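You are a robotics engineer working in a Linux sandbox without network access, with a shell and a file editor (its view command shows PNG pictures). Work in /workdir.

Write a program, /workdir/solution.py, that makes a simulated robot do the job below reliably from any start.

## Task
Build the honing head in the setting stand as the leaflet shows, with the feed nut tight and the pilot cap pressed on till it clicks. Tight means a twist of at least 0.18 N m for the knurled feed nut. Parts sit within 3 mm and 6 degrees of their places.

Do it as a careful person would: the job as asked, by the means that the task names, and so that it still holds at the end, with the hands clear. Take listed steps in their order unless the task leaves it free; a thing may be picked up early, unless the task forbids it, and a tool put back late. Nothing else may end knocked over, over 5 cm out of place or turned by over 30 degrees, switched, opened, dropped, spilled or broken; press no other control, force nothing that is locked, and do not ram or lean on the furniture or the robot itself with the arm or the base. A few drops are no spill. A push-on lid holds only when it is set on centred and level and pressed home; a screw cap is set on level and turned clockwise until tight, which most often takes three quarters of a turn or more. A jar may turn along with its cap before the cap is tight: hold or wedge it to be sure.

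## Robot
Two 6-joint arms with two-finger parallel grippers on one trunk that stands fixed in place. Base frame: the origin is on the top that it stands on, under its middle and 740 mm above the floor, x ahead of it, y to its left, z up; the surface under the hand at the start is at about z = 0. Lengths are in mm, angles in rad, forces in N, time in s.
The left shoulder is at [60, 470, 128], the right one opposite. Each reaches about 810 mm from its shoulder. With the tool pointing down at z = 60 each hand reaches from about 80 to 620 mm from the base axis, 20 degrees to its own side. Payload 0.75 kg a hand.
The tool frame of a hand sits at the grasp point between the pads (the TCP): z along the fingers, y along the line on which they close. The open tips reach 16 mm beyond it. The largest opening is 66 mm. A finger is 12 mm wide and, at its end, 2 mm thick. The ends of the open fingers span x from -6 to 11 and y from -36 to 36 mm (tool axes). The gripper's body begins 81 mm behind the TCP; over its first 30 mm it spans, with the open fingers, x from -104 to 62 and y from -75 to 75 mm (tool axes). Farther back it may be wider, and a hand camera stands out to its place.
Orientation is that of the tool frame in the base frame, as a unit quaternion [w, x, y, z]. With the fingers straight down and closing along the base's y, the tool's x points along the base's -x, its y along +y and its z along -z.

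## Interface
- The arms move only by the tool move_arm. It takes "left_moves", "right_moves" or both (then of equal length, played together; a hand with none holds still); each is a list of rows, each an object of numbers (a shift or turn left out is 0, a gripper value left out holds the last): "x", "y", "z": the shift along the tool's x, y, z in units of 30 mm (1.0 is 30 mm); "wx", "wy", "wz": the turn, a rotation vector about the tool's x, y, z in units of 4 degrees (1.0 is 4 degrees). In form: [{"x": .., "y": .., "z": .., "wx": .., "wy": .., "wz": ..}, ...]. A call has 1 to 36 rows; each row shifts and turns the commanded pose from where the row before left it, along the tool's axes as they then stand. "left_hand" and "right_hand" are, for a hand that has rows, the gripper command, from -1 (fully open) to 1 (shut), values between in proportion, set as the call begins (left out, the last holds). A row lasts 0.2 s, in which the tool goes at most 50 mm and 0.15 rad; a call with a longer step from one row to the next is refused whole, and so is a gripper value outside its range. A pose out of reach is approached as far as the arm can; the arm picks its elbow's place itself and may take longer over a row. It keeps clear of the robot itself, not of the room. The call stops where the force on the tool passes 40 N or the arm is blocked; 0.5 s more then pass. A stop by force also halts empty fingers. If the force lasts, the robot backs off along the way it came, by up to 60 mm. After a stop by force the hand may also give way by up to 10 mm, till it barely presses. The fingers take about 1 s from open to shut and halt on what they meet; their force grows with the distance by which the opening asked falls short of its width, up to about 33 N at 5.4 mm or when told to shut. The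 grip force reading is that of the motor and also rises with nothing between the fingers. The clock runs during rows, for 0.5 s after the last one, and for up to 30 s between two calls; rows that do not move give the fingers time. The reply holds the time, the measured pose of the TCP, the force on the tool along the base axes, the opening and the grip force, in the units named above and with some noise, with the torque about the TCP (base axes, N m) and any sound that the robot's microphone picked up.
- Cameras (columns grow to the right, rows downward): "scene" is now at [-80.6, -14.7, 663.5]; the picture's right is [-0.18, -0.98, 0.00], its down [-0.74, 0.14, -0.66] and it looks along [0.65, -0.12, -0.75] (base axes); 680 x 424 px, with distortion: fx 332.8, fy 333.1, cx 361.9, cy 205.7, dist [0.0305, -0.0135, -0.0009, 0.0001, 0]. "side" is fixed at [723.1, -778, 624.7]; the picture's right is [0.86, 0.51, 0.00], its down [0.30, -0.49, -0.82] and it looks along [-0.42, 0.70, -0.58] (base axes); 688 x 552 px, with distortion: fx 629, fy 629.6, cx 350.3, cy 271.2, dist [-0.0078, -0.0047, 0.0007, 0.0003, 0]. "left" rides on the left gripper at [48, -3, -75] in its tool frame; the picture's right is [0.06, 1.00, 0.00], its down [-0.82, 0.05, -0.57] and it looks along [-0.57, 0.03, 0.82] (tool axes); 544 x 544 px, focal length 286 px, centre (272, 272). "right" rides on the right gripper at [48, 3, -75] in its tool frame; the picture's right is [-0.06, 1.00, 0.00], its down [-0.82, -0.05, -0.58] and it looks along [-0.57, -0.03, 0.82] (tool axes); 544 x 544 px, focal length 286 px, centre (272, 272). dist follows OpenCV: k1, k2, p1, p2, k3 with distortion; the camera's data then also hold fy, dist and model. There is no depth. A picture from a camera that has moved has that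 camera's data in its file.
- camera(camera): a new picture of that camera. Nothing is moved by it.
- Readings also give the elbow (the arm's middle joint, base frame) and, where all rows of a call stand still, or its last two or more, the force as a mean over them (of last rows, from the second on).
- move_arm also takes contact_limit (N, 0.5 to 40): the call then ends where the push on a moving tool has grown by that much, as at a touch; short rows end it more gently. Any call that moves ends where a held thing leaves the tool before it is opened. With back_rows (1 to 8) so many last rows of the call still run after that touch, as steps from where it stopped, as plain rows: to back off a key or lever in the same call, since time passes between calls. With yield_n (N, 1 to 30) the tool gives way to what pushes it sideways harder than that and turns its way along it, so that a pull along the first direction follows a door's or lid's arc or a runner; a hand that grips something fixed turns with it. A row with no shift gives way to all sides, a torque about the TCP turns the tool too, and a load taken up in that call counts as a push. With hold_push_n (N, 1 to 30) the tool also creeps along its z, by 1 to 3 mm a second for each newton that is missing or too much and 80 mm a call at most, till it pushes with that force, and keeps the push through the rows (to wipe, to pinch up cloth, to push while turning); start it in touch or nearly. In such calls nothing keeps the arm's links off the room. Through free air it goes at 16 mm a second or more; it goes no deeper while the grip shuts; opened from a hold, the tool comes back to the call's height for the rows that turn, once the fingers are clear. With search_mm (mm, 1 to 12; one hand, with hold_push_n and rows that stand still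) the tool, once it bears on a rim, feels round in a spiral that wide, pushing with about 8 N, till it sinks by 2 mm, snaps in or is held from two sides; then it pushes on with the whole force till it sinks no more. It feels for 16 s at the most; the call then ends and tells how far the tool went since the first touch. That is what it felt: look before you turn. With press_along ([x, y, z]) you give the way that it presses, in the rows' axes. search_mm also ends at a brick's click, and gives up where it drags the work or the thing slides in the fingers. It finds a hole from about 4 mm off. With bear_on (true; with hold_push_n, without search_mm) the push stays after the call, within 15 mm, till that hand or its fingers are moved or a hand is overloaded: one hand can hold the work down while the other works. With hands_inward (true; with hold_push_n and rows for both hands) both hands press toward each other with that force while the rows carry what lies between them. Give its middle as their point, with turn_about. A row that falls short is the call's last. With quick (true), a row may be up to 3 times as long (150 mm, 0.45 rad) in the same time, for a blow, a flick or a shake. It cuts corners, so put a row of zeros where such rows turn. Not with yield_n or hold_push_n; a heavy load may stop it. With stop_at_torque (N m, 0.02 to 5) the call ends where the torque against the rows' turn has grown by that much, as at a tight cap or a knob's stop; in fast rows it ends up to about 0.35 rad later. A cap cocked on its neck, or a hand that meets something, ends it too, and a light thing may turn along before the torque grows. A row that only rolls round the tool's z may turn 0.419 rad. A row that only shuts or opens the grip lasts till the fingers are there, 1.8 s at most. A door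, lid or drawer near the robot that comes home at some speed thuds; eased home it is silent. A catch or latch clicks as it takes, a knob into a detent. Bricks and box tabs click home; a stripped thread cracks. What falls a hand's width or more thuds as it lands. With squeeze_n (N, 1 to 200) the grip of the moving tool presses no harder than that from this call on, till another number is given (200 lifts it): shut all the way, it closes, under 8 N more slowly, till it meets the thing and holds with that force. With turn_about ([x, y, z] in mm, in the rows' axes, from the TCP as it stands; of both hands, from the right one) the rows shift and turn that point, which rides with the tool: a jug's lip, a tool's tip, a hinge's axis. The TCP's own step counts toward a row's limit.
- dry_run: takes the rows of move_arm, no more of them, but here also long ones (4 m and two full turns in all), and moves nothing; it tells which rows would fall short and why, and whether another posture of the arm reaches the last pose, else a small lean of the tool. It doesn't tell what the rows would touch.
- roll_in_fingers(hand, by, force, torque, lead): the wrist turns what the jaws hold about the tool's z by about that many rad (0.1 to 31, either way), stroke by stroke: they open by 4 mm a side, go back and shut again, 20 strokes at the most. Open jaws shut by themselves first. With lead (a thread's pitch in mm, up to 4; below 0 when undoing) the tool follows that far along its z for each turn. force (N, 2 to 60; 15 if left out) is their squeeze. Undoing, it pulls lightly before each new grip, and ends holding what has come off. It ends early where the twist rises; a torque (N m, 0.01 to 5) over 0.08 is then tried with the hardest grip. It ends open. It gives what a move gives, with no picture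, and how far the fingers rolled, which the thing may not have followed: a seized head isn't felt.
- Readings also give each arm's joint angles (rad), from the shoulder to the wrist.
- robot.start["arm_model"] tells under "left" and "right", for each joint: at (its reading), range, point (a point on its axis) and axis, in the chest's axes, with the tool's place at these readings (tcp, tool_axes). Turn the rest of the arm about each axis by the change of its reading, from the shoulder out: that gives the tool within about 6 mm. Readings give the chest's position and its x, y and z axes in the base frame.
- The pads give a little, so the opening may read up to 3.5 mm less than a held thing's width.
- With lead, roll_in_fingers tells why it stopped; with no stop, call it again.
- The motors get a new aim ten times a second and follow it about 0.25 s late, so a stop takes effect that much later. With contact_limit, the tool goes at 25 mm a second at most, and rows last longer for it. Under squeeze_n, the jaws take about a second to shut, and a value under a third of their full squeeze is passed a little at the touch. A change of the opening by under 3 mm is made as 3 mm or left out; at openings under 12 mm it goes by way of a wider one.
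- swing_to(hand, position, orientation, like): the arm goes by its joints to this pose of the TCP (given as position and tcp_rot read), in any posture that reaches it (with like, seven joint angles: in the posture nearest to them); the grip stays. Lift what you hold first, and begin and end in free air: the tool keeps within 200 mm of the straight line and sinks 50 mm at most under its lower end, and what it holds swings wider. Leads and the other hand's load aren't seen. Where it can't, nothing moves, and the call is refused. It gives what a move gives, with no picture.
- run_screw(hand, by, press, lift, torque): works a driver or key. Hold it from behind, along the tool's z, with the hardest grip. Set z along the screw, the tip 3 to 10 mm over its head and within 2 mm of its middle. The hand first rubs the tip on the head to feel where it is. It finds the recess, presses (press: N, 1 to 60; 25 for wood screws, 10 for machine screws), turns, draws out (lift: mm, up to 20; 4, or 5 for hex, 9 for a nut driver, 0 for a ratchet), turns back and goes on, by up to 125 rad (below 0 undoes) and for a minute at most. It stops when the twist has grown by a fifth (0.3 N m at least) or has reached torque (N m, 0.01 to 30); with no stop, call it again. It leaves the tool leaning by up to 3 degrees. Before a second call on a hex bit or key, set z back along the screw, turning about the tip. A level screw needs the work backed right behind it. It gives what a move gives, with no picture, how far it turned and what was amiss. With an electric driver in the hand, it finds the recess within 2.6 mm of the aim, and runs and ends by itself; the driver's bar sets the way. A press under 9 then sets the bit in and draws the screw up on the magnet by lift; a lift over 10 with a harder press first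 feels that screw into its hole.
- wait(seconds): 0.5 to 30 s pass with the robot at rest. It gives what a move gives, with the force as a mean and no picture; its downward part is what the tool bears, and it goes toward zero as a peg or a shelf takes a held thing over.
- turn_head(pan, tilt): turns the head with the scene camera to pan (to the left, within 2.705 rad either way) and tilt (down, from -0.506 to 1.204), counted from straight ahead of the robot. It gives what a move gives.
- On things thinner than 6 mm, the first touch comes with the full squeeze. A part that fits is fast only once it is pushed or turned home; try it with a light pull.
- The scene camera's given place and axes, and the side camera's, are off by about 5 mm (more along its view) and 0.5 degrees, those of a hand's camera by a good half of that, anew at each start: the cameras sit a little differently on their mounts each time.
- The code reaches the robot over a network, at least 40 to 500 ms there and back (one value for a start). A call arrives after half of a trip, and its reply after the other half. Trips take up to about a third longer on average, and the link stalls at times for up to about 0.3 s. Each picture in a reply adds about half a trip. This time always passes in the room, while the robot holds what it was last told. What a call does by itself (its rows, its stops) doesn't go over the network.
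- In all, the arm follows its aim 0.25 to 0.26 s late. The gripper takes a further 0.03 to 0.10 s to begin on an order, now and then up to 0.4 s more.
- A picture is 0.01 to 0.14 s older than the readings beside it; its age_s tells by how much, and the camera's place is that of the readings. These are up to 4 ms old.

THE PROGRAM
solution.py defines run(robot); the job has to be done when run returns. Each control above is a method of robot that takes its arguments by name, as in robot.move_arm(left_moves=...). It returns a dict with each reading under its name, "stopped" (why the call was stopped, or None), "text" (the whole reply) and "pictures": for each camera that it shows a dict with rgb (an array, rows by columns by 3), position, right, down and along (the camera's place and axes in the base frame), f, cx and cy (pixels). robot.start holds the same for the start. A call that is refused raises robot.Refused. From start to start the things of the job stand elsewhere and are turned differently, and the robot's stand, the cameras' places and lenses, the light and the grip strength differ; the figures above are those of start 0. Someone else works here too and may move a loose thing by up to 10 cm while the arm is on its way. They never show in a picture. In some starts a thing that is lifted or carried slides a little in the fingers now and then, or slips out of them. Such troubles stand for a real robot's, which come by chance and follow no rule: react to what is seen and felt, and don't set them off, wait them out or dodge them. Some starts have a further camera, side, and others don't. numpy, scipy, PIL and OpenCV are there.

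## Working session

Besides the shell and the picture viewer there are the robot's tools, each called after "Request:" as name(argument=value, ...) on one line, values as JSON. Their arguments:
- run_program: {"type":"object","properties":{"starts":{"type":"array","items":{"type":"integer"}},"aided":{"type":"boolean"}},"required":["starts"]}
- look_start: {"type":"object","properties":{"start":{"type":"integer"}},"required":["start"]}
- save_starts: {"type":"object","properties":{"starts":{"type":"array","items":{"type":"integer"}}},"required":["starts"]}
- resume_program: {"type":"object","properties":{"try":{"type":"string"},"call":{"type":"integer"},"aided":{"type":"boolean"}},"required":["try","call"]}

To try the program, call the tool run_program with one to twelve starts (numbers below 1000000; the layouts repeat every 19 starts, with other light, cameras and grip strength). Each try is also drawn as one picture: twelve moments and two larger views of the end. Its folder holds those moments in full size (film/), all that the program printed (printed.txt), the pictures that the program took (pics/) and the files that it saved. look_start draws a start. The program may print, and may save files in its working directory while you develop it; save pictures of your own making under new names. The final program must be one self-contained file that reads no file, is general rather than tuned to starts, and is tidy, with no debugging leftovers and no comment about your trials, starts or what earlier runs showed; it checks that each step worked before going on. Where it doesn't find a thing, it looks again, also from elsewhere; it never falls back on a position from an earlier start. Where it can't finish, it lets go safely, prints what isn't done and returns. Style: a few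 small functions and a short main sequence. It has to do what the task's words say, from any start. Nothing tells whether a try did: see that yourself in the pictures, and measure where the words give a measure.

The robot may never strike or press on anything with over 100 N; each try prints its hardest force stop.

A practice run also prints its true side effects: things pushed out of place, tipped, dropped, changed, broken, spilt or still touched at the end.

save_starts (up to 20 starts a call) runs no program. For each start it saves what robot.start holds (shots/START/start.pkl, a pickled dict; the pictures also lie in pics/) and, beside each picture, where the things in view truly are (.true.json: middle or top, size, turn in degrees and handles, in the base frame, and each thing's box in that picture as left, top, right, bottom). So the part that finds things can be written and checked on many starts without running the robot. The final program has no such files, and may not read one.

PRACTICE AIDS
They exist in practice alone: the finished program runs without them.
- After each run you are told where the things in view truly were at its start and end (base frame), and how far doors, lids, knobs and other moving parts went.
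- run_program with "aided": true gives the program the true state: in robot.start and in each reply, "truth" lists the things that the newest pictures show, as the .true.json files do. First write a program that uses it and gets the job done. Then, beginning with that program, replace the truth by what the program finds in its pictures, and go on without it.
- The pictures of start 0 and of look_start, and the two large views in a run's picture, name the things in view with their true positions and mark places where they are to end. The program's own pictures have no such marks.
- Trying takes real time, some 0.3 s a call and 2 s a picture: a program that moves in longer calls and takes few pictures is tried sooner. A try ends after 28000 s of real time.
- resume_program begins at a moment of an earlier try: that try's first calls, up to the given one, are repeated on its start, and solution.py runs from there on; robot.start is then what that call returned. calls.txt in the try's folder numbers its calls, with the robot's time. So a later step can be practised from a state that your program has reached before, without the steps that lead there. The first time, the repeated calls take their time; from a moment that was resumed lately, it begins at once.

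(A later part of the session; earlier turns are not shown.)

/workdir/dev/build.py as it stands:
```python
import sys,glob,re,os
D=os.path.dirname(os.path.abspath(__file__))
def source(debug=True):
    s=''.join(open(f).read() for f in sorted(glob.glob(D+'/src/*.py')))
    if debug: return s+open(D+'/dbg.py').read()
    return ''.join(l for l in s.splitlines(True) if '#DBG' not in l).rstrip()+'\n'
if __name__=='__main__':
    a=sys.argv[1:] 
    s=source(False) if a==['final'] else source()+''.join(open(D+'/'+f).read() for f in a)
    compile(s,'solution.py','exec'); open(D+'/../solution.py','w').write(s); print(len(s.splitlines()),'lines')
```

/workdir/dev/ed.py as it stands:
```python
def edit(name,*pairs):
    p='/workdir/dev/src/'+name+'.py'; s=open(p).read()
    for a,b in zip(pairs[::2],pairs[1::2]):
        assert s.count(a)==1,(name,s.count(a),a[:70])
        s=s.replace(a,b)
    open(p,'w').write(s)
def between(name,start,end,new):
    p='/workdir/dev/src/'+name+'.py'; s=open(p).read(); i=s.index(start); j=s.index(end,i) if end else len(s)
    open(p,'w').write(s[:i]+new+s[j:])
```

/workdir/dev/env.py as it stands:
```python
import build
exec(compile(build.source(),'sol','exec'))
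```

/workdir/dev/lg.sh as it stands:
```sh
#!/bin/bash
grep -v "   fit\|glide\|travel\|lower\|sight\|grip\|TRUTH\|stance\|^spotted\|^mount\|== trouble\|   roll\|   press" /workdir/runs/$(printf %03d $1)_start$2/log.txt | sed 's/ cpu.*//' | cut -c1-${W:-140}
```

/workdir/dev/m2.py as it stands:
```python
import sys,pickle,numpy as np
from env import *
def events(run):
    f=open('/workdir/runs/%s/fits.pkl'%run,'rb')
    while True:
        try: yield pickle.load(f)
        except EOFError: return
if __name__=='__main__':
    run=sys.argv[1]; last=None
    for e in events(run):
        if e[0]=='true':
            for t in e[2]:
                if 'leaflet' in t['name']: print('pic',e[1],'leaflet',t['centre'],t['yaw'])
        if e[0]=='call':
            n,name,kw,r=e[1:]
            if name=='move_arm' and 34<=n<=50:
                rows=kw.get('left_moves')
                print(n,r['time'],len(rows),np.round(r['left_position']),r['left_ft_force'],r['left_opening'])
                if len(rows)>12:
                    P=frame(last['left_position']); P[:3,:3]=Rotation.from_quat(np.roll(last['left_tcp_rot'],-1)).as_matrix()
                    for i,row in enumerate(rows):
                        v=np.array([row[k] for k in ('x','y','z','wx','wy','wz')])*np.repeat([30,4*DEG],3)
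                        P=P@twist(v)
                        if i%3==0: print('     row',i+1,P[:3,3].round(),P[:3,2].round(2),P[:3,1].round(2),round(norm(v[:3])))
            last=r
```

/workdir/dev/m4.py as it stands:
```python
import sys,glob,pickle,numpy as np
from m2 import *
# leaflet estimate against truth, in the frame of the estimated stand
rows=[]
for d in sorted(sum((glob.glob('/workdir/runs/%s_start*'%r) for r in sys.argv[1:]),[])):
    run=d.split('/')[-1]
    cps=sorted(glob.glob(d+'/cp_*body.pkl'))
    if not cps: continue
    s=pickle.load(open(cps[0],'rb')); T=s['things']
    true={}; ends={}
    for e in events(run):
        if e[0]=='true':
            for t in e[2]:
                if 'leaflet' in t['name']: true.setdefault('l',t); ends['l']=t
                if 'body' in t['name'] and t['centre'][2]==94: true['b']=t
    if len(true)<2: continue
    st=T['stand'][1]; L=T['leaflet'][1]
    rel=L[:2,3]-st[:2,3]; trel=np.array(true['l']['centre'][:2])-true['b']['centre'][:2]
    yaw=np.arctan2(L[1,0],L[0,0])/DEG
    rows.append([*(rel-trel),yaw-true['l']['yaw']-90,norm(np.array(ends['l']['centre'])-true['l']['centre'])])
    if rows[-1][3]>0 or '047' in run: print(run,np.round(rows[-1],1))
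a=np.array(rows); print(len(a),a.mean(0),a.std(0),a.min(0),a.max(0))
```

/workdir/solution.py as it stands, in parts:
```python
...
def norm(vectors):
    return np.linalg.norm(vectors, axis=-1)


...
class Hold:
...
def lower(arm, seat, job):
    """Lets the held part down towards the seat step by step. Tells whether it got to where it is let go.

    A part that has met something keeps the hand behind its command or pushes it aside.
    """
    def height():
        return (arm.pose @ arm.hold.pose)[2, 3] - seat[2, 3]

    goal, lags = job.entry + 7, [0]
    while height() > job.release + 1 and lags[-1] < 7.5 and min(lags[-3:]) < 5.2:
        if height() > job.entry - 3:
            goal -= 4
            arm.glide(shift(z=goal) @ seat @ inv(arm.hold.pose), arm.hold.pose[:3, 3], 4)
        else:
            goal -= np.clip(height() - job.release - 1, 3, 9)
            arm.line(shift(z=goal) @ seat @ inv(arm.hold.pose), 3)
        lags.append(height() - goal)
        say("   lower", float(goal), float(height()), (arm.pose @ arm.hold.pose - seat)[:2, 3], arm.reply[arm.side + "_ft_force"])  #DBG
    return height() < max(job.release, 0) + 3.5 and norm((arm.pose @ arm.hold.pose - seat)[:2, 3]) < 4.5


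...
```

Request:
run_program(starts=[204,223,242,190,191,192,193,194,195,197,201,207], aided=true)

```text
start 204: the program ran to its end; ended at 1026 s after 566 calls; force stops 0; side effects: none; picture: runs/048_start204/film.png
truly, at the start (base frame, mm): head body middle [463.0, 124.0, 21.0], turned -93.0 degrees; honing stone middle [190.0, 265.0, 37.0], turned 180.0 degrees; honing stone middle [190.0, 215.0, 37.0], turned 180.0 degrees; honing stone middle [190.0, 165.0, 37.0], turned 180.0 degrees; honing stone middle [190.0, 115.0, 37.0], turned 180.0 degrees; expander cone middle [232.0, -229.0, 25.0], turned -3.0 degrees; retaining cup middle [300.0, -61.0, 8.0], turned -128.0 degrees; feed spring middle [209.0, -306.0, 9.0], turned -88.0 degrees; thrust washer middle [304.0, -255.0, 9.0], turned -85.0 degrees; knurled feed nut middle [368.0, -159.0, 7.0], turned -86.0 degrees; pilot cap middle [103.0, -309.0, 9.0], turned -147.0 degrees; leaflet middle [547.0, -130.0, 133.0], turned -88.0 degrees
truly, at the end (base frame, mm): head body middle [220.0, -50.0, 94.0], turned 87.0 degrees; honing stone middle [219.0, -68.0, 79.0], turned -93.0 degrees; honing stone middle [238.0, -51.0, 79.0], turned -3.0 degrees; honing stone middle [221.0, -32.0, 79.0], turned 87.0 degrees; honing stone middle [202.0, -49.0, 79.0], turned 177.0 degrees; expander cone middle [220.0, -50.0, 95.0], turned -2.0 degrees; retaining cup middle [221.0, -50.0, 108.0], turned -99.0 degrees; feed spring middle [220.0, -50.0, 129.0], turned -58.0 degrees; thrust washer middle [220.0, -50.0, 141.0], turned -71.0 degrees; knurled feed nut middle [220.0, -50.0, 151.0], turned -100.0 degrees; pilot cap middle [220.0, -50.0, 173.0], turned -131.0 degrees
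setting in the body: it is not where it was seen
done

start 223: the program ran to its end; ended at 909 s after 546 calls; force stops 0; side effects: none; picture: runs/048_start223/film.png
truly, at the start (base frame, mm): head body middle [462.0, 124.0, 21.0], turned -93.0 degrees; honing stone middle [190.0, 265.0, 37.0], turned -180.0 degrees; honing stone middle [190.0, 215.0, 37.0], turned -180.0 degrees; honing stone middle [190.0, 165.0, 37.0], turned -180.0 degrees; honing stone middle [190.0, 115.0, 37.0], turned -180.0 degrees; expander cone middle [232.0, -229.0, 25.0], turned -3.0 degrees; retaining cup middle [300.0, -61.0, 8.0], turned -128.0 degrees; feed spring middle [209.0, -306.0, 9.0], turned -88.0 degrees; thrust washer middle [304.0, -255.0, 9.0], turned -85.0 degrees; knurled feed nut middle [368.0, -159.0, 7.0], turned -86.0 degrees; pilot cap middle [104.0, -309.0, 9.0], turned -147.0 degrees; leaflet middle [547.0, -129.0, 133.0], turned -88.0 degrees
truly, at the end (base frame, mm): head body middle [220.0, -50.0, 94.0], turned 177.0 degrees; honing stone middle [238.0, -51.0, 79.0], turned -3.0 degrees; honing stone middle [219.0, -67.0, 79.0], turned -93.0 degrees; honing stone middle [221.0, -33.0, 79.0], turned 87.0 degrees; honing stone middle [203.0, -49.0, 79.0], turned 177.0 degrees; expander cone middle [220.0, -50.0, 95.0], turned -4.0 degrees; retaining cup middle [220.0, -51.0, 108.0], turned -114.0 degrees; feed spring middle [220.0, -51.0, 129.0], turned -59.0 degrees; thrust washer middle [220.0, -50.0, 141.0], turned -70.0 degrees; knurled feed nut middle [220.0, -50.0, 151.0], turned -107.0 degrees; pilot cap middle [220.0, -50.0, 172.0], turned -130.0 degrees
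done

start 242: the program ran to its end; ended at 1069 s after 649 calls; force stops 0; side effects: none; picture: runs/048_start242/film.png
truly, at the start (base frame, mm): head body middle [463.0, 124.0, 21.0], turned -93.0 degrees; honing stone middle [190.0, 265.0, 37.0], turned 180.0 degrees; honing stone middle [190.0, 215.0, 37.0], turned 180.0 degrees; honing stone middle [190.0, 165.0, 37.0], turned 180.0 degrees; honing stone middle [190.0, 115.0, 37.0], turned 180.0 degrees; expander cone middle [232.0, -229.0, 25.0], turned -3.0 degrees; retaining cup middle [300.0, -61.0, 8.0], turned -128.0 degrees; feed spring middle [209.0, -306.0, 9.0], turned -88.0 degrees; thrust washer middle [304.0, -255.0, 9.0], turned -85.0 degrees; knurled feed nut middle [368.0, -159.0, 7.0], turned -86.0 degrees; pilot cap middle [103.0, -309.0, 9.0], turned -147.0 degrees; leaflet middle [547.0, -130.0, 133.0], turned -88.0 degrees
truly, at the end (base frame, mm): head body middle [220.0, -50.0, 94.0], turned 177.0 degrees; honing stone middle [219.0, -68.0, 79.0], turned -93.0 degrees; honing stone middle [238.0, -51.0, 79.0], turned -2.0 degrees; honing stone middle [221.0, -33.0, 79.0], turned 87.0 degrees; honing stone middle [202.0, -49.0, 79.0], turned 177.0 degrees; expander cone middle [220.0, -50.0, 95.0], turned 11.0 degrees; retaining cup middle [220.0, -51.0, 108.0], turned -114.0 degrees; feed spring middle [220.0, -51.0, 129.0], turned -58.0 degrees; thrust washer middle [220.0, -51.0, 141.0], turned -56.0 degrees; knurled feed nut middle [220.0, -50.0, 151.0], turned -77.0 degrees; pilot cap middle [220.0, -50.0, 173.0], turned -116.0 degrees
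setting in the body: it does not go in
done

start 190: the program ran to its end; ended at 827 s after 532 calls; force stops 0; side effects: none; picture: runs/048_start190/film.png
truly, at the start (base frame, mm): head body middle [505.0, 241.0, 78.0], turned 127.0 degrees; honing stone middle [340.0, 215.0, 37.0], turned 180.0 degrees; honing stone middle [340.0, 165.0, 37.0], turned 180.0 degrees; honing stone middle [340.0, 115.0, 37.0], turned 180.0 degrees; honing stone middle [340.0, 65.0, 37.0], turned 180.0 degrees; expander cone middle [523.0, -49.0, 25.0], turned -18.0 degrees; retaining cup middle [201.0, -192.0, 8.0], turned 164.0 degrees; feed spring middle [207.0, -298.0, 9.0], turned 45.0 degrees; thrust washer middle [450.0, -400.0, 21.0], turned -90.0 degrees; knurled feed nut middle [275.0, -502.0, 7.0], turned 81.0 degrees; pilot cap middle [533.0, -90.0, 9.0], turned 147.0 degrees; leaflet middle [688.0, -166.0, 133.0], turned -96.0 degrees
truly, at the end (base frame, mm): head body middle [370.0, -100.0, 94.0], turned 87.0 degrees; honing stone middle [369.0, -117.0, 79.0], turned -93.0 degrees; honing stone middle [388.0, -101.0, 79.0], turned -3.0 degrees; honing stone middle [371.0, -83.0, 79.0], turned 87.0 degrees; honing stone middle [353.0, -99.0, 79.0], turned 177.0 degrees; expander cone middle [370.0, -100.0, 95.0], turned -20.0 degrees; retaining cup middle [369.0, -100.0, 108.0], turned 147.0 degrees; feed spring middle [369.0, -101.0, 129.0], turned 42.0 degrees; thrust washer middle [370.0, -100.0, 141.0], turned -49.0 degrees; knurled feed nut middle [370.0, -100.0, 151.0], turned 70.0 degrees; pilot cap middle [370.0, -100.0, 172.0], turned 162.0 degrees
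done

start 191: the program ran to its end; ended at 864 s after 554 calls; force stops 0; side effects: none; picture: runs/048_start191/film.png
truly, at the start (base frame, mm): head body middle [193.0, 107.0, 78.0], turned 30.0 degrees; honing stone middle [240.0, 215.0, 37.0], turned 180.0 degrees; honing stone middle [240.0, 165.0, 37.0], turned 180.0 degrees; honing stone middle [240.0, 115.0, 37.0], turned 180.0 degrees; honing stone middle [240.0, 65.0, 37.0], turned 180.0 degrees; expander cone middle [235.0, -248.0, 25.0], turned 168.0 degrees; retaining cup middle [203.0, -517.0, 8.0], turned -85.0 degrees; feed spring middle [443.0, -166.0, 9.0], turned -167.0 degrees; thrust washer middle [350.0, -400.0, 21.0], turned -90.0 degrees; knurled feed nut middle [380.0, -31.0, 7.0], turned 164.0 degrees; pilot cap middle [308.0, -214.0, 9.0], turned -18.0 degrees; leaflet middle [584.0, -62.0, 133.0], turned -88.0 degrees
truly, at the end (base frame, mm): head body middle [270.0, -100.0, 94.0], turned -3.0 degrees; honing stone middle [288.0, -101.0, 79.0], turned -3.0 degrees; honing stone middle [269.0, -118.0, 79.0], turned -93.0 degrees; honing stone middle [271.0, -83.0, 79.0], turned 87.0 degrees; honing stone middle [252.0, -99.0, 79.0], turned 178.0 degrees; expander cone middle [270.0, -100.0, 95.0], turned 166.0 degrees; retaining cup middle [269.0, -100.0, 108.0], turned -27.0 degrees; feed spring middle [270.0, -100.0, 129.0], turned -169.0 degrees; thrust washer middle [270.0, -100.0, 141.0], turned -49.0 degrees; knurled feed nut middle [270.0, -100.0, 151.0], turned 127.0 degrees; pilot cap middle [270.0, -100.0, 172.0], turned -2.0 degrees
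done

start 192: the program ran to its end; ended at 971 s after 875 calls; force stops 0; side effects: none; picture: runs/048_start192/film.png
truly, at the start (base frame, mm): head body middle [126.0, 300.0, 78.0], turned -11.0 degrees; honing stone middle [190.0, 265.0, 37.0], turned -180.0 degrees; honing stone middle [190.0, 215.0, 37.0], turned -180.0 degrees; honing stone middle [190.0, 165.0, 37.0], turned -180.0 degrees; honing stone middle [190.0, 115.0, 37.0], turned -180.0 degrees; expander cone middle [78.0, -70.0, 25.0], turned -31.0 degrees; retaining cup middle [188.0, -344.0, 8.0], turned -163.0 degrees; feed spring middle [225.0, -166.0, 9.0], turned 53.0 degrees; thrust washer middle [300.0, -350.0, 21.0], turned -90.0 degrees; knurled feed nut middle [357.0, -281.0, 7.0], turned -20.0 degrees; pilot cap middle [4.0, -237.0, 9.0], turned 8.0 degrees; leaflet middle [528.0, -55.0, 133.0], turned -85.0 degrees
truly, at the end (base frame, mm): head body middle [220.0, -50.0, 94.0], turned -93.0 degrees; honing stone middle [238.0, -51.0, 79.0], turned -2.0 degrees; honing stone middle [219.0, -68.0, 79.0], turned -93.0 degrees; honing stone middle [221.0, -32.0, 79.0], turned 87.0 degrees; honing stone middle [202.0, -49.0, 79.0], turned 177.0 degrees; expander cone middle [220.0, -50.0, 95.0], turned 26.0 degrees; retaining cup middle [220.0, -50.0, 108.0], turned -166.0 degrees; feed spring middle [219.0, -50.0, 129.0], turned 50.0 degrees; thrust washer middle [220.0, -50.0, 141.0], turned -52.0 degrees; knurled feed nut middle [220.0, -50.0, 151.0], turned -16.0 degrees; pilot cap middle [220.0, -50.0, 172.0], turned -23.0 degrees
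done

start 193: the program ran to its end; ended at 945 s after 545 calls; force stops 0; side effects: none; picture: runs/048_start193/film.png
truly, at the start (base frame, mm): head body middle [315.0, 79.0, 78.0], turned -14.0 degrees; honing stone middle [240.0, 165.0, 37.0], turned 180.0 degrees; honing stone middle [240.0, 115.0, 37.0], turned 180.0 degrees; honing stone middle [240.0, 65.0, 37.0], turned 180.0 degrees; honing stone middle [240.0, 15.0, 37.0], turned 180.0 degrees; expander cone middle [198.0, -90.0, 25.0], turned 9.0 degrees; retaining cup middle [309.0, -52.0, 8.0], turned 174.0 degrees; feed spring middle [185.0, -411.0, 9.0], turned 163.0 degrees; thrust washer middle [350.0, -450.0, 21.0], turned -90.0 degrees; knurled feed nut middle [192.0, -148.0, 7.0], turned 176.0 degrees; pilot cap middle [285.0, -461.0, 9.0], turned 17.0 degrees; leaflet middle [554.0, -249.0, 133.0], turned -91.0 degrees
truly, at the end (base frame, mm): head body middle [270.0, -150.0, 94.0], turned -3.0 degrees; honing stone middle [269.0, -168.0, 79.0], turned -93.0 degrees; honing stone middle [271.0, -133.0, 79.0], turned 87.0 degrees; honing stone middle [253.0, -149.0, 79.0], turned 177.0 degrees; honing stone middle [287.0, -151.0, 79.0], turned -3.0 degrees; expander cone middle [270.0, -150.0, 95.0], turned -11.0 degrees; retaining cup middle [270.0, -151.0, 108.0], turned 170.0 degrees; feed spring middle [269.0, -150.0, 129.0], turned -173.0 degrees; thrust washer middle [270.0, -150.0, 141.0], turned -35.0 degrees; knurled feed nut middle [270.0, -150.0, 151.0], turned 76.0 degrees; pilot cap middle [270.0, -150.0, 172.0], turned 75.0 degrees; leaflet middle [554.0, -249.0, 133.0], turned -91.0 degrees
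done

start 194: the program ran to its end; ended at 982 s after 671 calls; force stops 0; side effects: none; picture: runs/048_start194/film.png
truly, at the start (base frame, mm): head body middle [96.0, -14.0, 78.0], turned -129.0 degrees; honing stone middle [190.0, 265.0, 37.0], turned 180.0 degrees; honing stone middle [190.0, 215.0, 37.0], turned 180.0 degrees; honing stone middle [190.0, 165.0, 37.0], turned 180.0 degrees; honing stone middle [190.0, 115.0, 37.0], turned 180.0 degrees; expander cone middle [49.0, -351.0, 25.0], turned -1.0 degrees; retaining cup middle [292.0, 27.0, 8.0], turned -114.0 degrees; feed spring middle [161.0, -79.0, 9.0], turned 65.0 degrees; thrust washer middle [300.0, -350.0, 21.0], turned -90.0 degrees; knurled feed nut middle [233.0, -373.0, 7.0], turned 135.0 degrees; pilot cap middle [154.0, -150.0, 9.0], turned 46.0 degrees; leaflet middle [483.0, -57.0, 133.0], turned -87.0 degrees
truly, at the end (base frame, mm): head body middle [220.0, -50.0, 94.0], turned -3.0 degrees; honing stone middle [238.0, -51.0, 79.0], turned -1.0 degrees; honing stone middle [219.0, -68.0, 79.0], turned -93.0 degrees; honing stone middle [220.0, -33.0, 79.0], turned 87.0 degrees; honing stone middle [202.0, -49.0, 79.0], turned 177.0 degrees; expander cone middle [220.0, -50.0, 95.0], turned 41.0 degrees; retaining cup middle [220.0, -51.0, 108.0], turned -117.0 degrees; feed spring middle [220.0, -51.0, 129.0], turned -14.0 degrees; thrust washer middle [220.0, -51.0, 141.0], turned -48.0 degrees; knurled feed nut middle [220.0, -50.0, 151.0], turned 143.0 degrees; pilot cap middle [220.0, -50.0, 172.0], turned 31.0 degrees
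setting in the cone: it is nowhere to be seen
done

start 195: the program ran to its end; ended at 840 s after 488 calls; force stops 0; side effects: none; picture: runs/048_start195/film.png
truly, at the start (base frame, mm): head body middle [307.0, -78.0, 78.0], turned -124.0 degrees; honing stone middle [190.0, 265.0, 37.0], turned 180.0 degrees; honing stone middle [190.0, 215.0, 37.0], turned 180.0 degrees; honing stone middle [190.0, 165.0, 37.0], turned 180.0 degrees; honing stone middle [190.0, 115.0, 37.0], turned 180.0 degrees; expander cone middle [366.0, -74.0, 25.0], turned 166.0 degrees; retaining cup middle [101.0, -150.0, 8.0], turned 19.0 degrees; feed spring middle [364.0, -35.0, 9.0], turned 174.0 degrees; thrust washer middle [301.0, -290.0, 16.0], turned -90.0 degrees; knurled feed nut middle [41.0, -217.0, 7.0], turned -67.0 degrees; pilot cap middle [372.0, -196.0, 9.0], turned -164.0 degrees; leaflet middle [539.0, -82.0, 133.0], turned -95.0 degrees
truly, at the end (base frame, mm): head body middle [220.0, -50.0, 94.0], turned -93.0 degrees; honing stone middle [219.0, -67.0, 79.0], turned -93.0 degrees; honing stone middle [237.0, -51.0, 79.0], turned -4.0 degrees; honing stone middle [221.0, -32.0, 79.0], turned 87.0 degrees; honing stone middle [202.0, -49.0, 79.0], turned 177.0 degrees; expander cone middle [220.0, -50.0, 95.0], turned 178.0 degrees; retaining cup middle [220.0, -50.0, 108.0], turned -14.0 degrees; feed spring middle [220.0, -51.0, 129.0], turned -174.0 degrees; thrust washer middle [220.0, -50.0, 141.0], turned -14.0 degrees; knurled feed nut middle [220.0, -50.0, 151.0], turned -123.0 degrees; pilot cap middle [220.0, -50.0, 172.0], turned -149.0 degrees
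done

start 197: the program ran to its end; ended at 853 s after 577 calls; force stops 0; side effects: none; picture: runs/048_start197/film.png
truly, at the start (base frame, mm): head body middle [242.0, 136.0, 78.0], turned -26.0 degrees; honing stone middle [340.0, 215.0, 37.0], turned -180.0 degrees; honing stone middle [340.0, 165.0, 37.0], turned -180.0 degrees; honing stone middle [340.0, 115.0, 37.0], turned -180.0 degrees; honing stone middle [340.0, 65.0, 37.0], turned -180.0 degrees; expander cone middle [304.0, -224.0, 25.0], turned 0.0 degrees; retaining cup middle [168.0, -127.0, 8.0], turned 48.0 degrees; feed spring middle [383.0, -8.0, 9.0], turned -107.0 degrees; thrust washer middle [450.0, -400.0, 21.0], turned -90.0 degrees; knurled feed nut middle [165.0, -362.0, 7.0], turned 88.0 degrees; pilot cap middle [486.0, -132.0, 9.0], turned -171.0 degrees; leaflet middle [678.0, 21.0, 133.0], turned -92.0 degrees
truly, at the end (base frame, mm): head body middle [370.0, -100.0, 94.0], turned -3.0 degrees; honing stone middle [369.0, -118.0, 79.0], turned -92.0 degrees; honing stone middle [388.0, -101.0, 79.0], turned -3.0 degrees; honing stone middle [371.0, -82.0, 79.0], turned 87.0 degrees; honing stone middle [353.0, -99.0, 79.0], turned 177.0 degrees; expander cone middle [370.0, -100.0, 95.0], turned -5.0 degrees; retaining cup middle [370.0, -101.0, 108.0], turned 14.0 degrees; feed spring middle [371.0, -100.0, 129.0], turned -118.0 degrees; thrust washer middle [371.0, -100.0, 141.0], turned -65.0 degrees; knurled feed nut middle [370.0, -100.0, 151.0], turned 142.0 degrees; pilot cap middle [370.0, -100.0, 172.0], turned -157.0 degrees
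done

start 201: the program ran to its end; ended at 780 s after 518 calls; force stops 0; side effects: none; picture: runs/048_start201/film.png
truly, at the start (base frame, mm): head body middle [76.0, -140.0, 78.0], turned 53.0 degrees; honing stone middle [190.0, 215.0, 37.0], turned 180.0 degrees; honing stone middle [190.0, 165.0, 37.0], turned 180.0 degrees; honing stone middle [190.0, 115.0, 37.0], turned 180.0 degrees; honing stone middle [190.0, 65.0, 37.0], turned 180.0 degrees; expander cone middle [188.0, -328.0, 25.0], turned 113.0 degrees; retaining cup middle [339.0, -28.0, 8.0], turned 131.0 degrees; feed spring middle [196.0, -170.0, 9.0], turned 79.0 degrees; thrust washer middle [300.0, -400.0, 21.0], turned -90.0 degrees; knurled feed nut middle [212.0, -255.0, 7.0], turned -83.0 degrees; pilot cap middle [150.0, -152.0, 9.0], turned -171.0 degrees; leaflet middle [531.0, -213.0, 133.0], turned -88.0 degrees
truly, at the end (base frame, mm): head body middle [220.0, -100.0, 94.0], turned 87.0 degrees; honing stone middle [219.0, -118.0, 79.0], turned -93.0 degrees; honing stone middle [202.0, -99.0, 79.0], turned 177.0 degrees; honing stone middle [221.0, -83.0, 79.0], turned 87.0 degrees; honing stone middle [238.0, -100.0, 79.0], turned -3.0 degrees; expander cone middle [220.0, -100.0, 95.0], turned 142.0 degrees; retaining cup middle [220.0, -101.0, 108.0], turned 143.0 degrees; feed spring middle [220.0, -100.0, 129.0], turned 50.0 degrees; thrust washer middle [220.0, -100.0, 141.0], turned -48.0 degrees; knurled feed nut middle [220.0, -100.0, 151.0], turned -108.0 degrees; pilot cap middle [220.0, -100.0, 172.0], turned 84.0 degrees; leaflet middle [531.0, -213.0, 133.0], turned -88.0 degrees
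done

start 207: the program ran to its end; ended at 986 s after 795 calls; force stops 0; side effects: none; picture: runs/048_start207/film.png
truly, at the start (base frame, mm): head body middle [313.0, -173.0, 78.0], turned 67.0 degrees; honing stone middle [140.0, 215.0, 37.0], turned -180.0 degrees; honing stone middle [140.0, 165.0, 37.0], turned -180.0 degrees; honing stone middle [140.0, 115.0, 37.0], turned -180.0 degrees; honing stone middle [140.0, 65.0, 37.0], turned -180.0 degrees; expander cone middle [84.0, -5.0, 25.0], turned -100.0 degrees; retaining cup middle [154.0, -228.0, 8.0], turned 175.0 degrees; feed spring middle [197.0, -410.0, 9.0], turned -23.0 degrees; thrust washer middle [250.0, -400.0, 21.0], turned -90.0 degrees; knurled feed nut middle [37.0, -147.0, 7.0], turned 143.0 degrees; pilot cap middle [301.0, -358.0, 9.0], turned -7.0 degrees; leaflet middle [510.0, -129.0, 133.0], turned -92.0 degrees
truly, at the end (base frame, mm): head body middle [170.0, -100.0, 94.0], turned 87.0 degrees; honing stone middle [187.0, -101.0, 79.0], turned -3.0 degrees; honing stone middle [169.0, -118.0, 79.0], turned -92.0 degrees; honing stone middle [171.0, -83.0, 79.0], turned 87.0 degrees; honing stone middle [152.0, -99.0, 79.0], turned 177.0 degrees; expander cone middle [170.0, -100.0, 95.0], turned -28.0 degrees; retaining cup middle [170.0, -100.0, 108.0], turned 171.0 degrees; feed spring middle [171.0, -100.0, 129.0], turned 18.0 degrees; thrust washer middle [170.0, -100.0, 141.0], turned -49.0 degrees; knurled feed nut middle [170.0, -100.0, 151.0], turned 77.0 degrees; pilot cap middle [170.0, -100.0, 172.0], turned 40.0 degrees; leaflet middle [510.0, -129.0, 133.0], turned -92.0 degrees
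setting in the nut: stopped in row 1 (right hand): the held thing left the tool; the commanded pose is now the measured one
setting in the nut: it is not where it was seen
done
```

```bash
cd /workdir/dev; OMP_NUM_THREADS=1 python3 m3.py 048 | grep -v "q90\|xmin low"; OMP_NUM_THREADS=1 python3 m4.py 048; echo; W=130 ./lg.sh 48 242 | grep -v hindrance | sed '/== setting in the body/q' | tail -26; grep "TRUTH body" ../runs/048_start242/log.txt | cut -c15-70 | tr '\n' ' ' | cut -c1-1100
```

```text
body 14
   q50 rows,z0,z1,zmax,zmean,xmin,xmax,|y|,step [ 15. 123. 130. 143. 133. 217. 384. 263.  34.]
   q100 rows,z0,z1,zmax,zmean,xmin,xmax,|y|,step [ 29. 132. 145. 167. 155. 393. 501. 309.  38.]
stone 48
   q50 rows,z0,z1,zmax,zmean,xmin,xmax,|y|,step [ 22. 121. 199. 204. 174. 196. 258. 168.  31.]
   q100 rows,z0,z1,zmax,zmean,xmin,xmax,|y|,step [ 42. 130. 217. 224. 196. 348. 423. 267.  39.]
cone/spring/cap 36
   q50 rows,z0,z1,zmax,zmean,xmin,xmax,|y|,step [ 14.  71. 213. 224. 173. 185. 235. 276.  35.]
   q100 rows,z0,z1,zmax,zmean,xmin,xmax,|y|,step [ 22. 156. 247. 261. 220. 374. 535. 455.  47.]
cup 22
   q50 rows,z0,z1,zmax,zmean,xmin,xmax,|y|,step [ 10.  72. 201. 215. 174. 223. 271. 116.  28.]
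   q100 rows,z0,z1,zmax,zmean,xmin,xmax,|y|,step [ 21. 220. 218. 264. 220. 371. 377. 533.  38.]
washer 12
   q50 rows,z0,z1,zmax,zmean,xmin,xmax,|y|,step [ 17.  79. 205. 217. 172. 225. 305. 386.  31.]
   q100 rows,z0,z1,zmax,zmean,xmin,xmax,|y|,step [ 17.  82. 210. 221. 175. 374. 455. 448.  38.]
nut 13
   q50 rows,z0,z1,zmax,zmean,xmin,xmax,|y|,step [ 12.  67. 206. 219. 166. 213. 358. 208.  36.]
   q100 rows,z0,z1,zmax,zmean,xmin,xmax,|y|,step [ 18.  71. 214. 239. 176. 274. 411. 502.  40.]
048_start204 [ 4.7 -0.7  0.3  4. ]
12 [ 3.8  -0.08 -0.1   0.33] [1.34 1.94 0.42 1.11] [ 1.77 -3.12 -0.94  0.  ] [5.83 3.9  0.43 4.  ]

== finding the things | call 25 t 49.70
measured body 0.64 [468.97 128.4   21.  ] [ 1.   -0.02  0.  ] None
grasp body left 7.13 [ 0.34 -0.12 -0.93] 42 to robot
   confirm 0.53 0.47
== body picked | call 44 t 102.20
== BLOCKED | call 57 t 120.10
== BLOCKED | call 70 t 136.00
== BLOCKED | call 84 t 152.70
== BLOCKED | call 97 t 168.70
== BLOCKED | call 113 t 187.70
== BLOCKED | call 130 t 207.80
== BLOCKED | call 143 t 223.50
== TROUBLE it does not go in | call 145 t 225.80
measured body 0.72 [400.4  297.82  21.08] [-1. -0.  0.] None
grasp body left 5.34 [ 0.61  0.09 -0.79] 42 to stand
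   confirm 0.42 0.56
== body picked | call 181 t 294.40
measured body 0.84 [228.11 -49.52  94.29] [0. 0. 1.] stand
== setting in the body | call 202 t 326.10
[([463.0, 124.0, 21.0], -93.0, 90)] [([463.0, 124.0, 21.0], -93.0, 90)] [([463.0, 124.0, 21.0], -93.0, 90)] [([461.0, 127.0, 82.0], -92.0, 90)] [([400.0, 299.0, 34.0], -120.0, 90)] [([404.0, 297.0, 21.0], -120.0, 90)] [([400.0, 298.0, 36.0], -120.0, 90)] [([406.0, 296.0, 21.0], -120.0, 90)] [([400.0, 299.0, 36.0], -120.0, 90)] [([406.0, 296.0, 21.0], -120.0, 90)] [([399.0, 299.0, 36.0], -120.0, 90)] [([404.0, 296.0, 21.0], -120.0, 90)] [([400.0, 300.0, 34.0], -120.0, 90)] [([406.0, 298.0, 21.0], -120.0, 90)] [([400.0, 297.0, 35.0], -120.0, 90)] [([404.0, 296.0, 21.0], -121.0, 90)] [([400.0, 299.0, 36.0], -120.0, 90)] [([404.0, 296.0, 21.0], -120.0, 90)] [([396.0, 297.0, 34.0], 89.0, 89)] [([396.0, 292.0, 21.0], 89.0, 90)] [([396.0, 292.0, 21.0], 89.0, 90)] [([395.0, 294.0, 67.0], 90.0, 89)] [([220.0, -50.0, 125.0], 179.0, 1)] [([220.0, -50.0, 94.0], 180.0, 0)] 
```

```bash
cd /workdir/dev; grep -v "   fit\|glide\|travel\|lower\|sight\|grip\|hindrance" ../runs/048_start194/log.txt | sed 's/ cpu.*//' | awk '/setting in the stone/{n++} n>=4' | sed '/== setting in the cone/q' | cut -c1-150 | head -60
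```

```text
== setting in the stone | call 205 t 349.40
   stance cone free 0.00 0.68 [0.75 0.61 0.63 0.15] [  46.7  -351.25   25.02] [-0.  0.  1.] 0
   stance cone free 0.04 0.32 [0.3  0.28 0.27 0.3 ] [  48.02 -367.51    8.41] [0.06 1.   0.  ] -96
   stance cone free 0.04 0.25 [0.27 0.3  0.28 0.04] [  62.82 -352.92    8.38] [ 1.   -0.01  0.  ] 179
   stance cone free 0.04 0.23 [0.17 0.2  0.18 0.3 ] [  62.57 -355.41    8.4 ] [-0.95  0.31  0.  ] -19
   stance washer free 0.00 0.68 [0.57 0.58 0.55 0.42] [ 299.33 -349.76   21.  ] [-0.  0.  1.] -0
   stance washer free 0.00 0.57 [0.64 0.36 0.45 0.67] [ 302.57 -347.75    6.51] [-0. -0.  1.] -0
   stance washer free 0.00 0.46 [0.65 0.26 0.46 0.62] [ 302.02 -348.32    9.  ] [-0. -0.  1.] -0
   stance washer free 0.08 0.51 [0.75 0.52 0.58 0.56] [ 300.67 -347.43   16.05] [-0.03 -0.06  1.  ] 40
   stance washer free 0.08 0.44 [0.74 0.45 0.54 0.6 ] [ 300.79 -347.64   15.46] [-0.07 -0.23  0.97] 80
   stance washer free 0.08 0.44 [0.75 0.47 0.56 0.54] [ 300.84 -347.61   15.33] [-0.1  -0.23  0.97] 60
measured washer 0.68 [ 299.33 -349.76   21.  ] [-0.  0.  1.] None
   TRUTH washer [([300.0, -350.0, 21.0], -90.0, 0)]
   stance nut free 0.00 0.84 [0.69 0.71 0.68 0.53] [ 231.12 -372.09    6.97] [0. 0. 1.] 0
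measured nut 0.84 [ 231.12 -372.09    6.97] [0. 0. 1.] None
   TRUTH nut [([233.0, -373.0, 7.0], 135.0, 0)]
   stance cone free 0.00 0.22 [0.28 0.18 0.22 0.01] [ 294.69 -348.     31.01] [-0. -0.  1.] -0
   stance cone free 0.00 0.22 [0.32 0.13 0.21 0.01] [ 295.6  -347.37   24.99] [ 0. -0.  1.] -0
   stance cone free 0.00 0.21 [0.26 0.17 0.2  0.01] [ 293.27 -350.8    42.97] [ 0. -0.  1.] -0
   stance cone free 0.04 0.22 [0.41 0.29 0.33 0.02] [ 308.42 -349.38    8.4 ] [-0.04  1.    0.  ] -88
   stance cone free 0.04 0.20 [0.39 0.13 0.25 0.01] [ 291.34 -366.08    8.4 ] [ 1.  0. -0.] 0
   stance cone free 0.04 0.20 [0.36 0.09 0.24 0.01] [ 304.95 -366.15    8.4 ] [-1.    0.01 -0.  ] 179
   stance cone free 0.08 0.15 [0.21 0.25 0.22 0.01] [ 295.1  -352.27   23.16] [ 0.34 -0.82  0.46] 122
   stance cone free 0.08 0.09 [0.26 0.27 0.25 0.01] [ 303.99 -352.06   23.32] [-0.19 -0.71  0.67] 80
   stance cone free 0.08 0.08 [0.33 0.37 0.33 0.02] [ 305.49 -344.68   17.25] [-0.26 -0.62  0.74] 79
== TROUBLE it is nowhere to be seen | call 264 t 476.20
== trouble | call 264 t 476.20
spotted cone 0.99 [  47.47 -350.78   25.  ]
   TRUTH cone [([49.0, -351.0, 25.0], -1.0, 0)]
   stance cone free 0.00 0.74 [0.64 0.67 0.62 0.43] [  47.26 -351.01   24.99] [-0.  0.  1.] 0
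measured cone 0.74 [  47.26 -351.01   24.99] [-0.  0.  1.] None
   TRUTH cone [([49.0, -351.0, 25.0], -1.0, 0)]
grasp cone right 6.33 [ 0.07 -0.25 -0.97] 16.80 to body
   confirm 0.78 0.82
   TRUTH cone [([49.0, -351.0, 25.0], -1.0, 0)]
== cone picked | call 370 t 535.00
   TRUTH cone [([48.0, -352.0, 126.0], -2.0, 0)]
   TRUTH cone [([220.0, -50.0, 203.0], 43.0, 0)]
   stance cone seat 0.07 0.73 [0.87 0.75 0.16] [218.82 -50.03 102.38] [0.   0.01 1.  ] 45
   stance cone seat 0.00 0.63 [0.53 0.46 0.57] [218.71 -50.    94.52] [-0. -0.  1.] 45
   stance cone seat 0.07 0.60 [0.73 0.63 0.14] [218.91 -50.14 107.14] [-0.01  0.01  1.  ] 45
measured cone 0.63 [218.71 -50.    94.52] [-0. -0.  1.] stand
   TRUTH cone [([220.0, -50.0, 95.0], 45.0, 0)]
== setting in the cone | call 394 t 566.20
```

```bash
cd /workdir/dev; grep "lower\|BLOCKED" ../runs/048_start242/log.txt | head -14 | cut -c1-110; cat > m7.py <<'E'
from m2 import *
n=0; old={}
for e in events(sys.argv[1]):
    if e[0]=='call': n=e[1]; r=e[4]
    if e[0]=='true' and n<int(sys.argv[2]):
        for t in e[2]:
            k=t['name']
            if ('leaflet' in k or 'body' in k) and old.get(k)!=t['centre']: print(n,'pic',e[1],k,t['centre'],t['yaw'],t['tilt']); old[k]=t['centre']
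E
python3 m7.py 048_start204 110; W=130 ./lg.sh 48 204 | grep -v hindrance | sed '/== setting in the body/q' | tail -16
```

```text
   lower 13.00 13.04 [ 0.41 -0.37] [0.3, -0.8, -1.9]
   lower 9.00 8.83 [ 0.35 -0.22] [-0.1, -0.8, -1.6]
   lower 5.00 5.37 [-0.21  0.23] [0.2, -1.8, -2.2]
   lower -0.87 1.27 [ 1.07 -0.75] [-2.1, 0.6, 3.3]
   lower -3.87 0.78 [ 1.79 -0.96] [-4.7, 1.9, 9.2]
   lower -6.87 0.59 [ 2.28 -1.15] [-6.3, 2.9, 14.4]
   lower -9.87 0.01 [ 4.32 -1.95] [-8.0, 2.4, 16.9]
== BLOCKED | call 57 t 120.10 cpu 36.78 MB 198
   lower 13.00 13.52 [ 0.09 -0.13] [1.0, -0.1, -2.5]
   lower 9.00 8.83 [ 0.29 -0.02] [0.3, -0.4, -0.9]
   lower 5.00 5.01 [ 0.22 -0.21] [1.1, 0.7, -2.1]
   lower -0.51 1.31 [ 1.24 -0.87] [-1.6, 0.3, 3.5]
   lower -3.51 0.79 [ 2.51 -1.63] [-3.5, 2.1, 8.5]
   lower -6.51 0.24 [ 4.04 -2.56] [-4.6, 3.0, 13.6]
2 pic 1 head body [463.0, 124.0, 21.0] -93.0 90
2 pic 1 leaflet [547.0, -130.0, 133.0] -88.0 0
55 pic 20 head body [461.0, 126.0, 62.0] -93.0 91
55 pic 20 leaflet [547.0, -134.0, 133.0] -88.0 0
57 pic 21 head body [398.0, 298.0, 112.0] 179.0 1
59 pic 22 head body [399.0, 297.0, 102.0] 179.0 1
76 pic 23 head body [397.0, 295.0, 78.0] 179.0 0
90 pic 27 head body [394.0, 298.0, 124.0] 180.0 1
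92 pic 28 head body [216.0, -47.0, 138.0] 90.0 2
94 pic 29 head body [218.0, -50.0, 129.0] 90.0 1
109 pic 30 head body [220.0, -50.0, 94.0] 91.0 0
== finding the things | call 25 t 50.30
measured body 0.41 [467.59 141.62  20.62] [ 1.   -0.03 -0.  ] None
grasp body left 11.85 [-0.48 -0.33 -0.81] 42 to stand
   confirm 0.37 0.14
== TROUBLE it is not where it was seen | call 35 t 77.80
measured body 0.61 [465.69 128.48  20.8 ] [ 1.   -0.03 -0.  ] None
grasp body left 7.63 [-0.28 -0.1  -0.95] 42 to robot
   confirm 0.61 0.33
== body picked | call 56 t 127.60
== again | call 73 t 157.30
measured body 0.88 [396.65 298.95  77.95] [-0.  0.  1.] None
grasp body left 0.75 [ 0.21 -0.   -0.98] 42 to stand
   confirm 0.66 0.64
== body picked | call 91 t 197.40
measured body 0.90 [227.42 -48.56  94.02] [0. 0. 1.] stand
== setting in the body | call 110 t 228.00
```

```bash
cd /workdir/dev; cat > p4.py <<'E'
from ed import *
edit('i_steps','''    return height() < max(job.release, 0) + 3.5 and norm((arm.pose @ arm.hold.pose - seat)[:2, 3]) < 4.5
''','''    aside = norm((arm.pose @ arm.hold.pose - seat)[:2, 3])
    return height() < max(job.release, 0) + 3.5 and aside < (9 if job.anchor.kind == "robot" else 4.5)
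''')
E
python3 p4.py; cp -r src src_049; python3 build.py final && python3 chk.py; cp ../solution.py ../final_049.py; diff ../final_045.py ../solution.py; grep -n -i "dbg\|say(\|stamp(\|truth\|open(\|pickle" ../solution.py
```

```text
1998 lines
[] 130
unused ['_', '__init__', 'run']
undefined set()
longest [(19, 'lower'), (19, 'route'), (19, 'tighten'), (20, 'fit'), (21, 'seeds'), (32, 'sight')]
824a825,838
>     def way(self, goal, vias):
>         """The postures, row by row, from the present one through these others to the goal."""
>         corners = [self.goal, *np.clip(np.reshape(vias, (-1, 6)), LOWEST, HIGHEST), goal]
>         return np.vstack([self.goal] + [self.joint_steps(a, b) for a, b in zip(corners, corners[1:])])
> 
>     def level_way(self, goal, rise, aside):
>         """Postures on a low way, the hand pointing down, that goes up by `rise` and then straight to `aside` of the goal."""
>         poses = np.array([forward(self.side, joints) for joints in np.linspace(self.goal, goal, 7)])
>         for pose, even in zip(poses, np.linspace(poses[0], shift(*aside) @ poses[-1], 7)):
>             pose[:3, :3] = Rotation.align_vectors(even[:3, 2], pose[:3, 2])[0].as_matrix() @ pose[:3, :3]
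>             pose[:3, 3] = even[:3, 3]
>         poses[:, 2, 3] = np.minimum(poses[:, 2, 3] + rise, poses[:, 2, 3].max() + rise / 3)
>         return [joints for joints in (backward(self.side, pose) for pose in poses) if joints is not None]
> 
956a971
> LEAFLET_DOUBT = 10
999c1014
<             least = thing.gap(points, radii, least)
---
>             least = thing.gap(points, radii + LEAFLET_DOUBT * (thing.kind == "leaflet" and not self.retrying), least)
1012,1021c1027,1043
<         """Waypoints of a way to these joint readings that keeps the margin, or else half of it; None if there is none."""
<         start = arm.goal
<         detours = [[]] + [[start + a * UPWARD, goal + b * UPWARD]
<                           for a, b in sorted(itertools.product((0, 0.15, 0.3, 0.5), repeat=2), key=sum)[1:]]
<         detours += [[via + 0.3 * UPWARD + RANDOM.normal(0, 0.3, 6) for via in (start, goal)] for _ in range(60)]
<         for least, vias in itertools.product((margin, margin / 2), detours):
<             corners = [start, *(np.clip(via, LOWEST, HIGHEST) for via in vias), goal]
<             waypoints = np.vstack([start] + [arm.joint_steps(a, b) for a, b in zip(corners, corners[1:])])
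<             if self.route_is_clear(arm, waypoints, least):
<                 return [*waypoints[1:], goal]
---
>         """Waypoints of a way to these joint readings that keeps the margin, or else half of it; None if there is none.
> 
>         A part may slip from the fingers, so it is carried on as low and short a way as can be.
>         """
>         def risk(waypoints):
>             return max(forward(arm.side, joints)[2, 3] for joints in waypoints) + 3 * len(waypoints)
> 
>         ways = [arm.way(goal, [arm.goal + a * UPWARD, goal + b * UPWARD])
>                 for a, b in sorted(itertools.product((0, 0.15, 0.3, 0.5), repeat=2), key=sum)]
>         if arm.hold:
>             options = itertools.product((45, 90, 150, 220), itertools.product((0, 45, -45), repeat=2))
>             ways = sorted(ways + [arm.way(goal, arm.level_way(goal, *option)) for option in options], key=risk)
>         for least in (margin, margin / 2):
>             rambles = (arm.way(goal, RANDOM.normal([arm.goal, goal] + 0.3 * UPWARD, 0.3)) for _ in range(60))
>             for waypoints in itertools.chain(ways, rambles):
>                 if self.route_is_clear(arm, waypoints, least):
>                     return [*waypoints[1:], goal]
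1744c1766,1767
<     return height() < max(job.release, 0) + 3.5 and norm((arm.pose @ arm.hold.pose - seat)[:2, 3]) < 4.5
---
>     aside = norm((arm.pose @ arm.hold.pose - seat)[:2, 3])
>     return height() < max(job.release, 0) + 3.5 and aside < (9 if job.anchor.kind == "robot" else 4.5)
```

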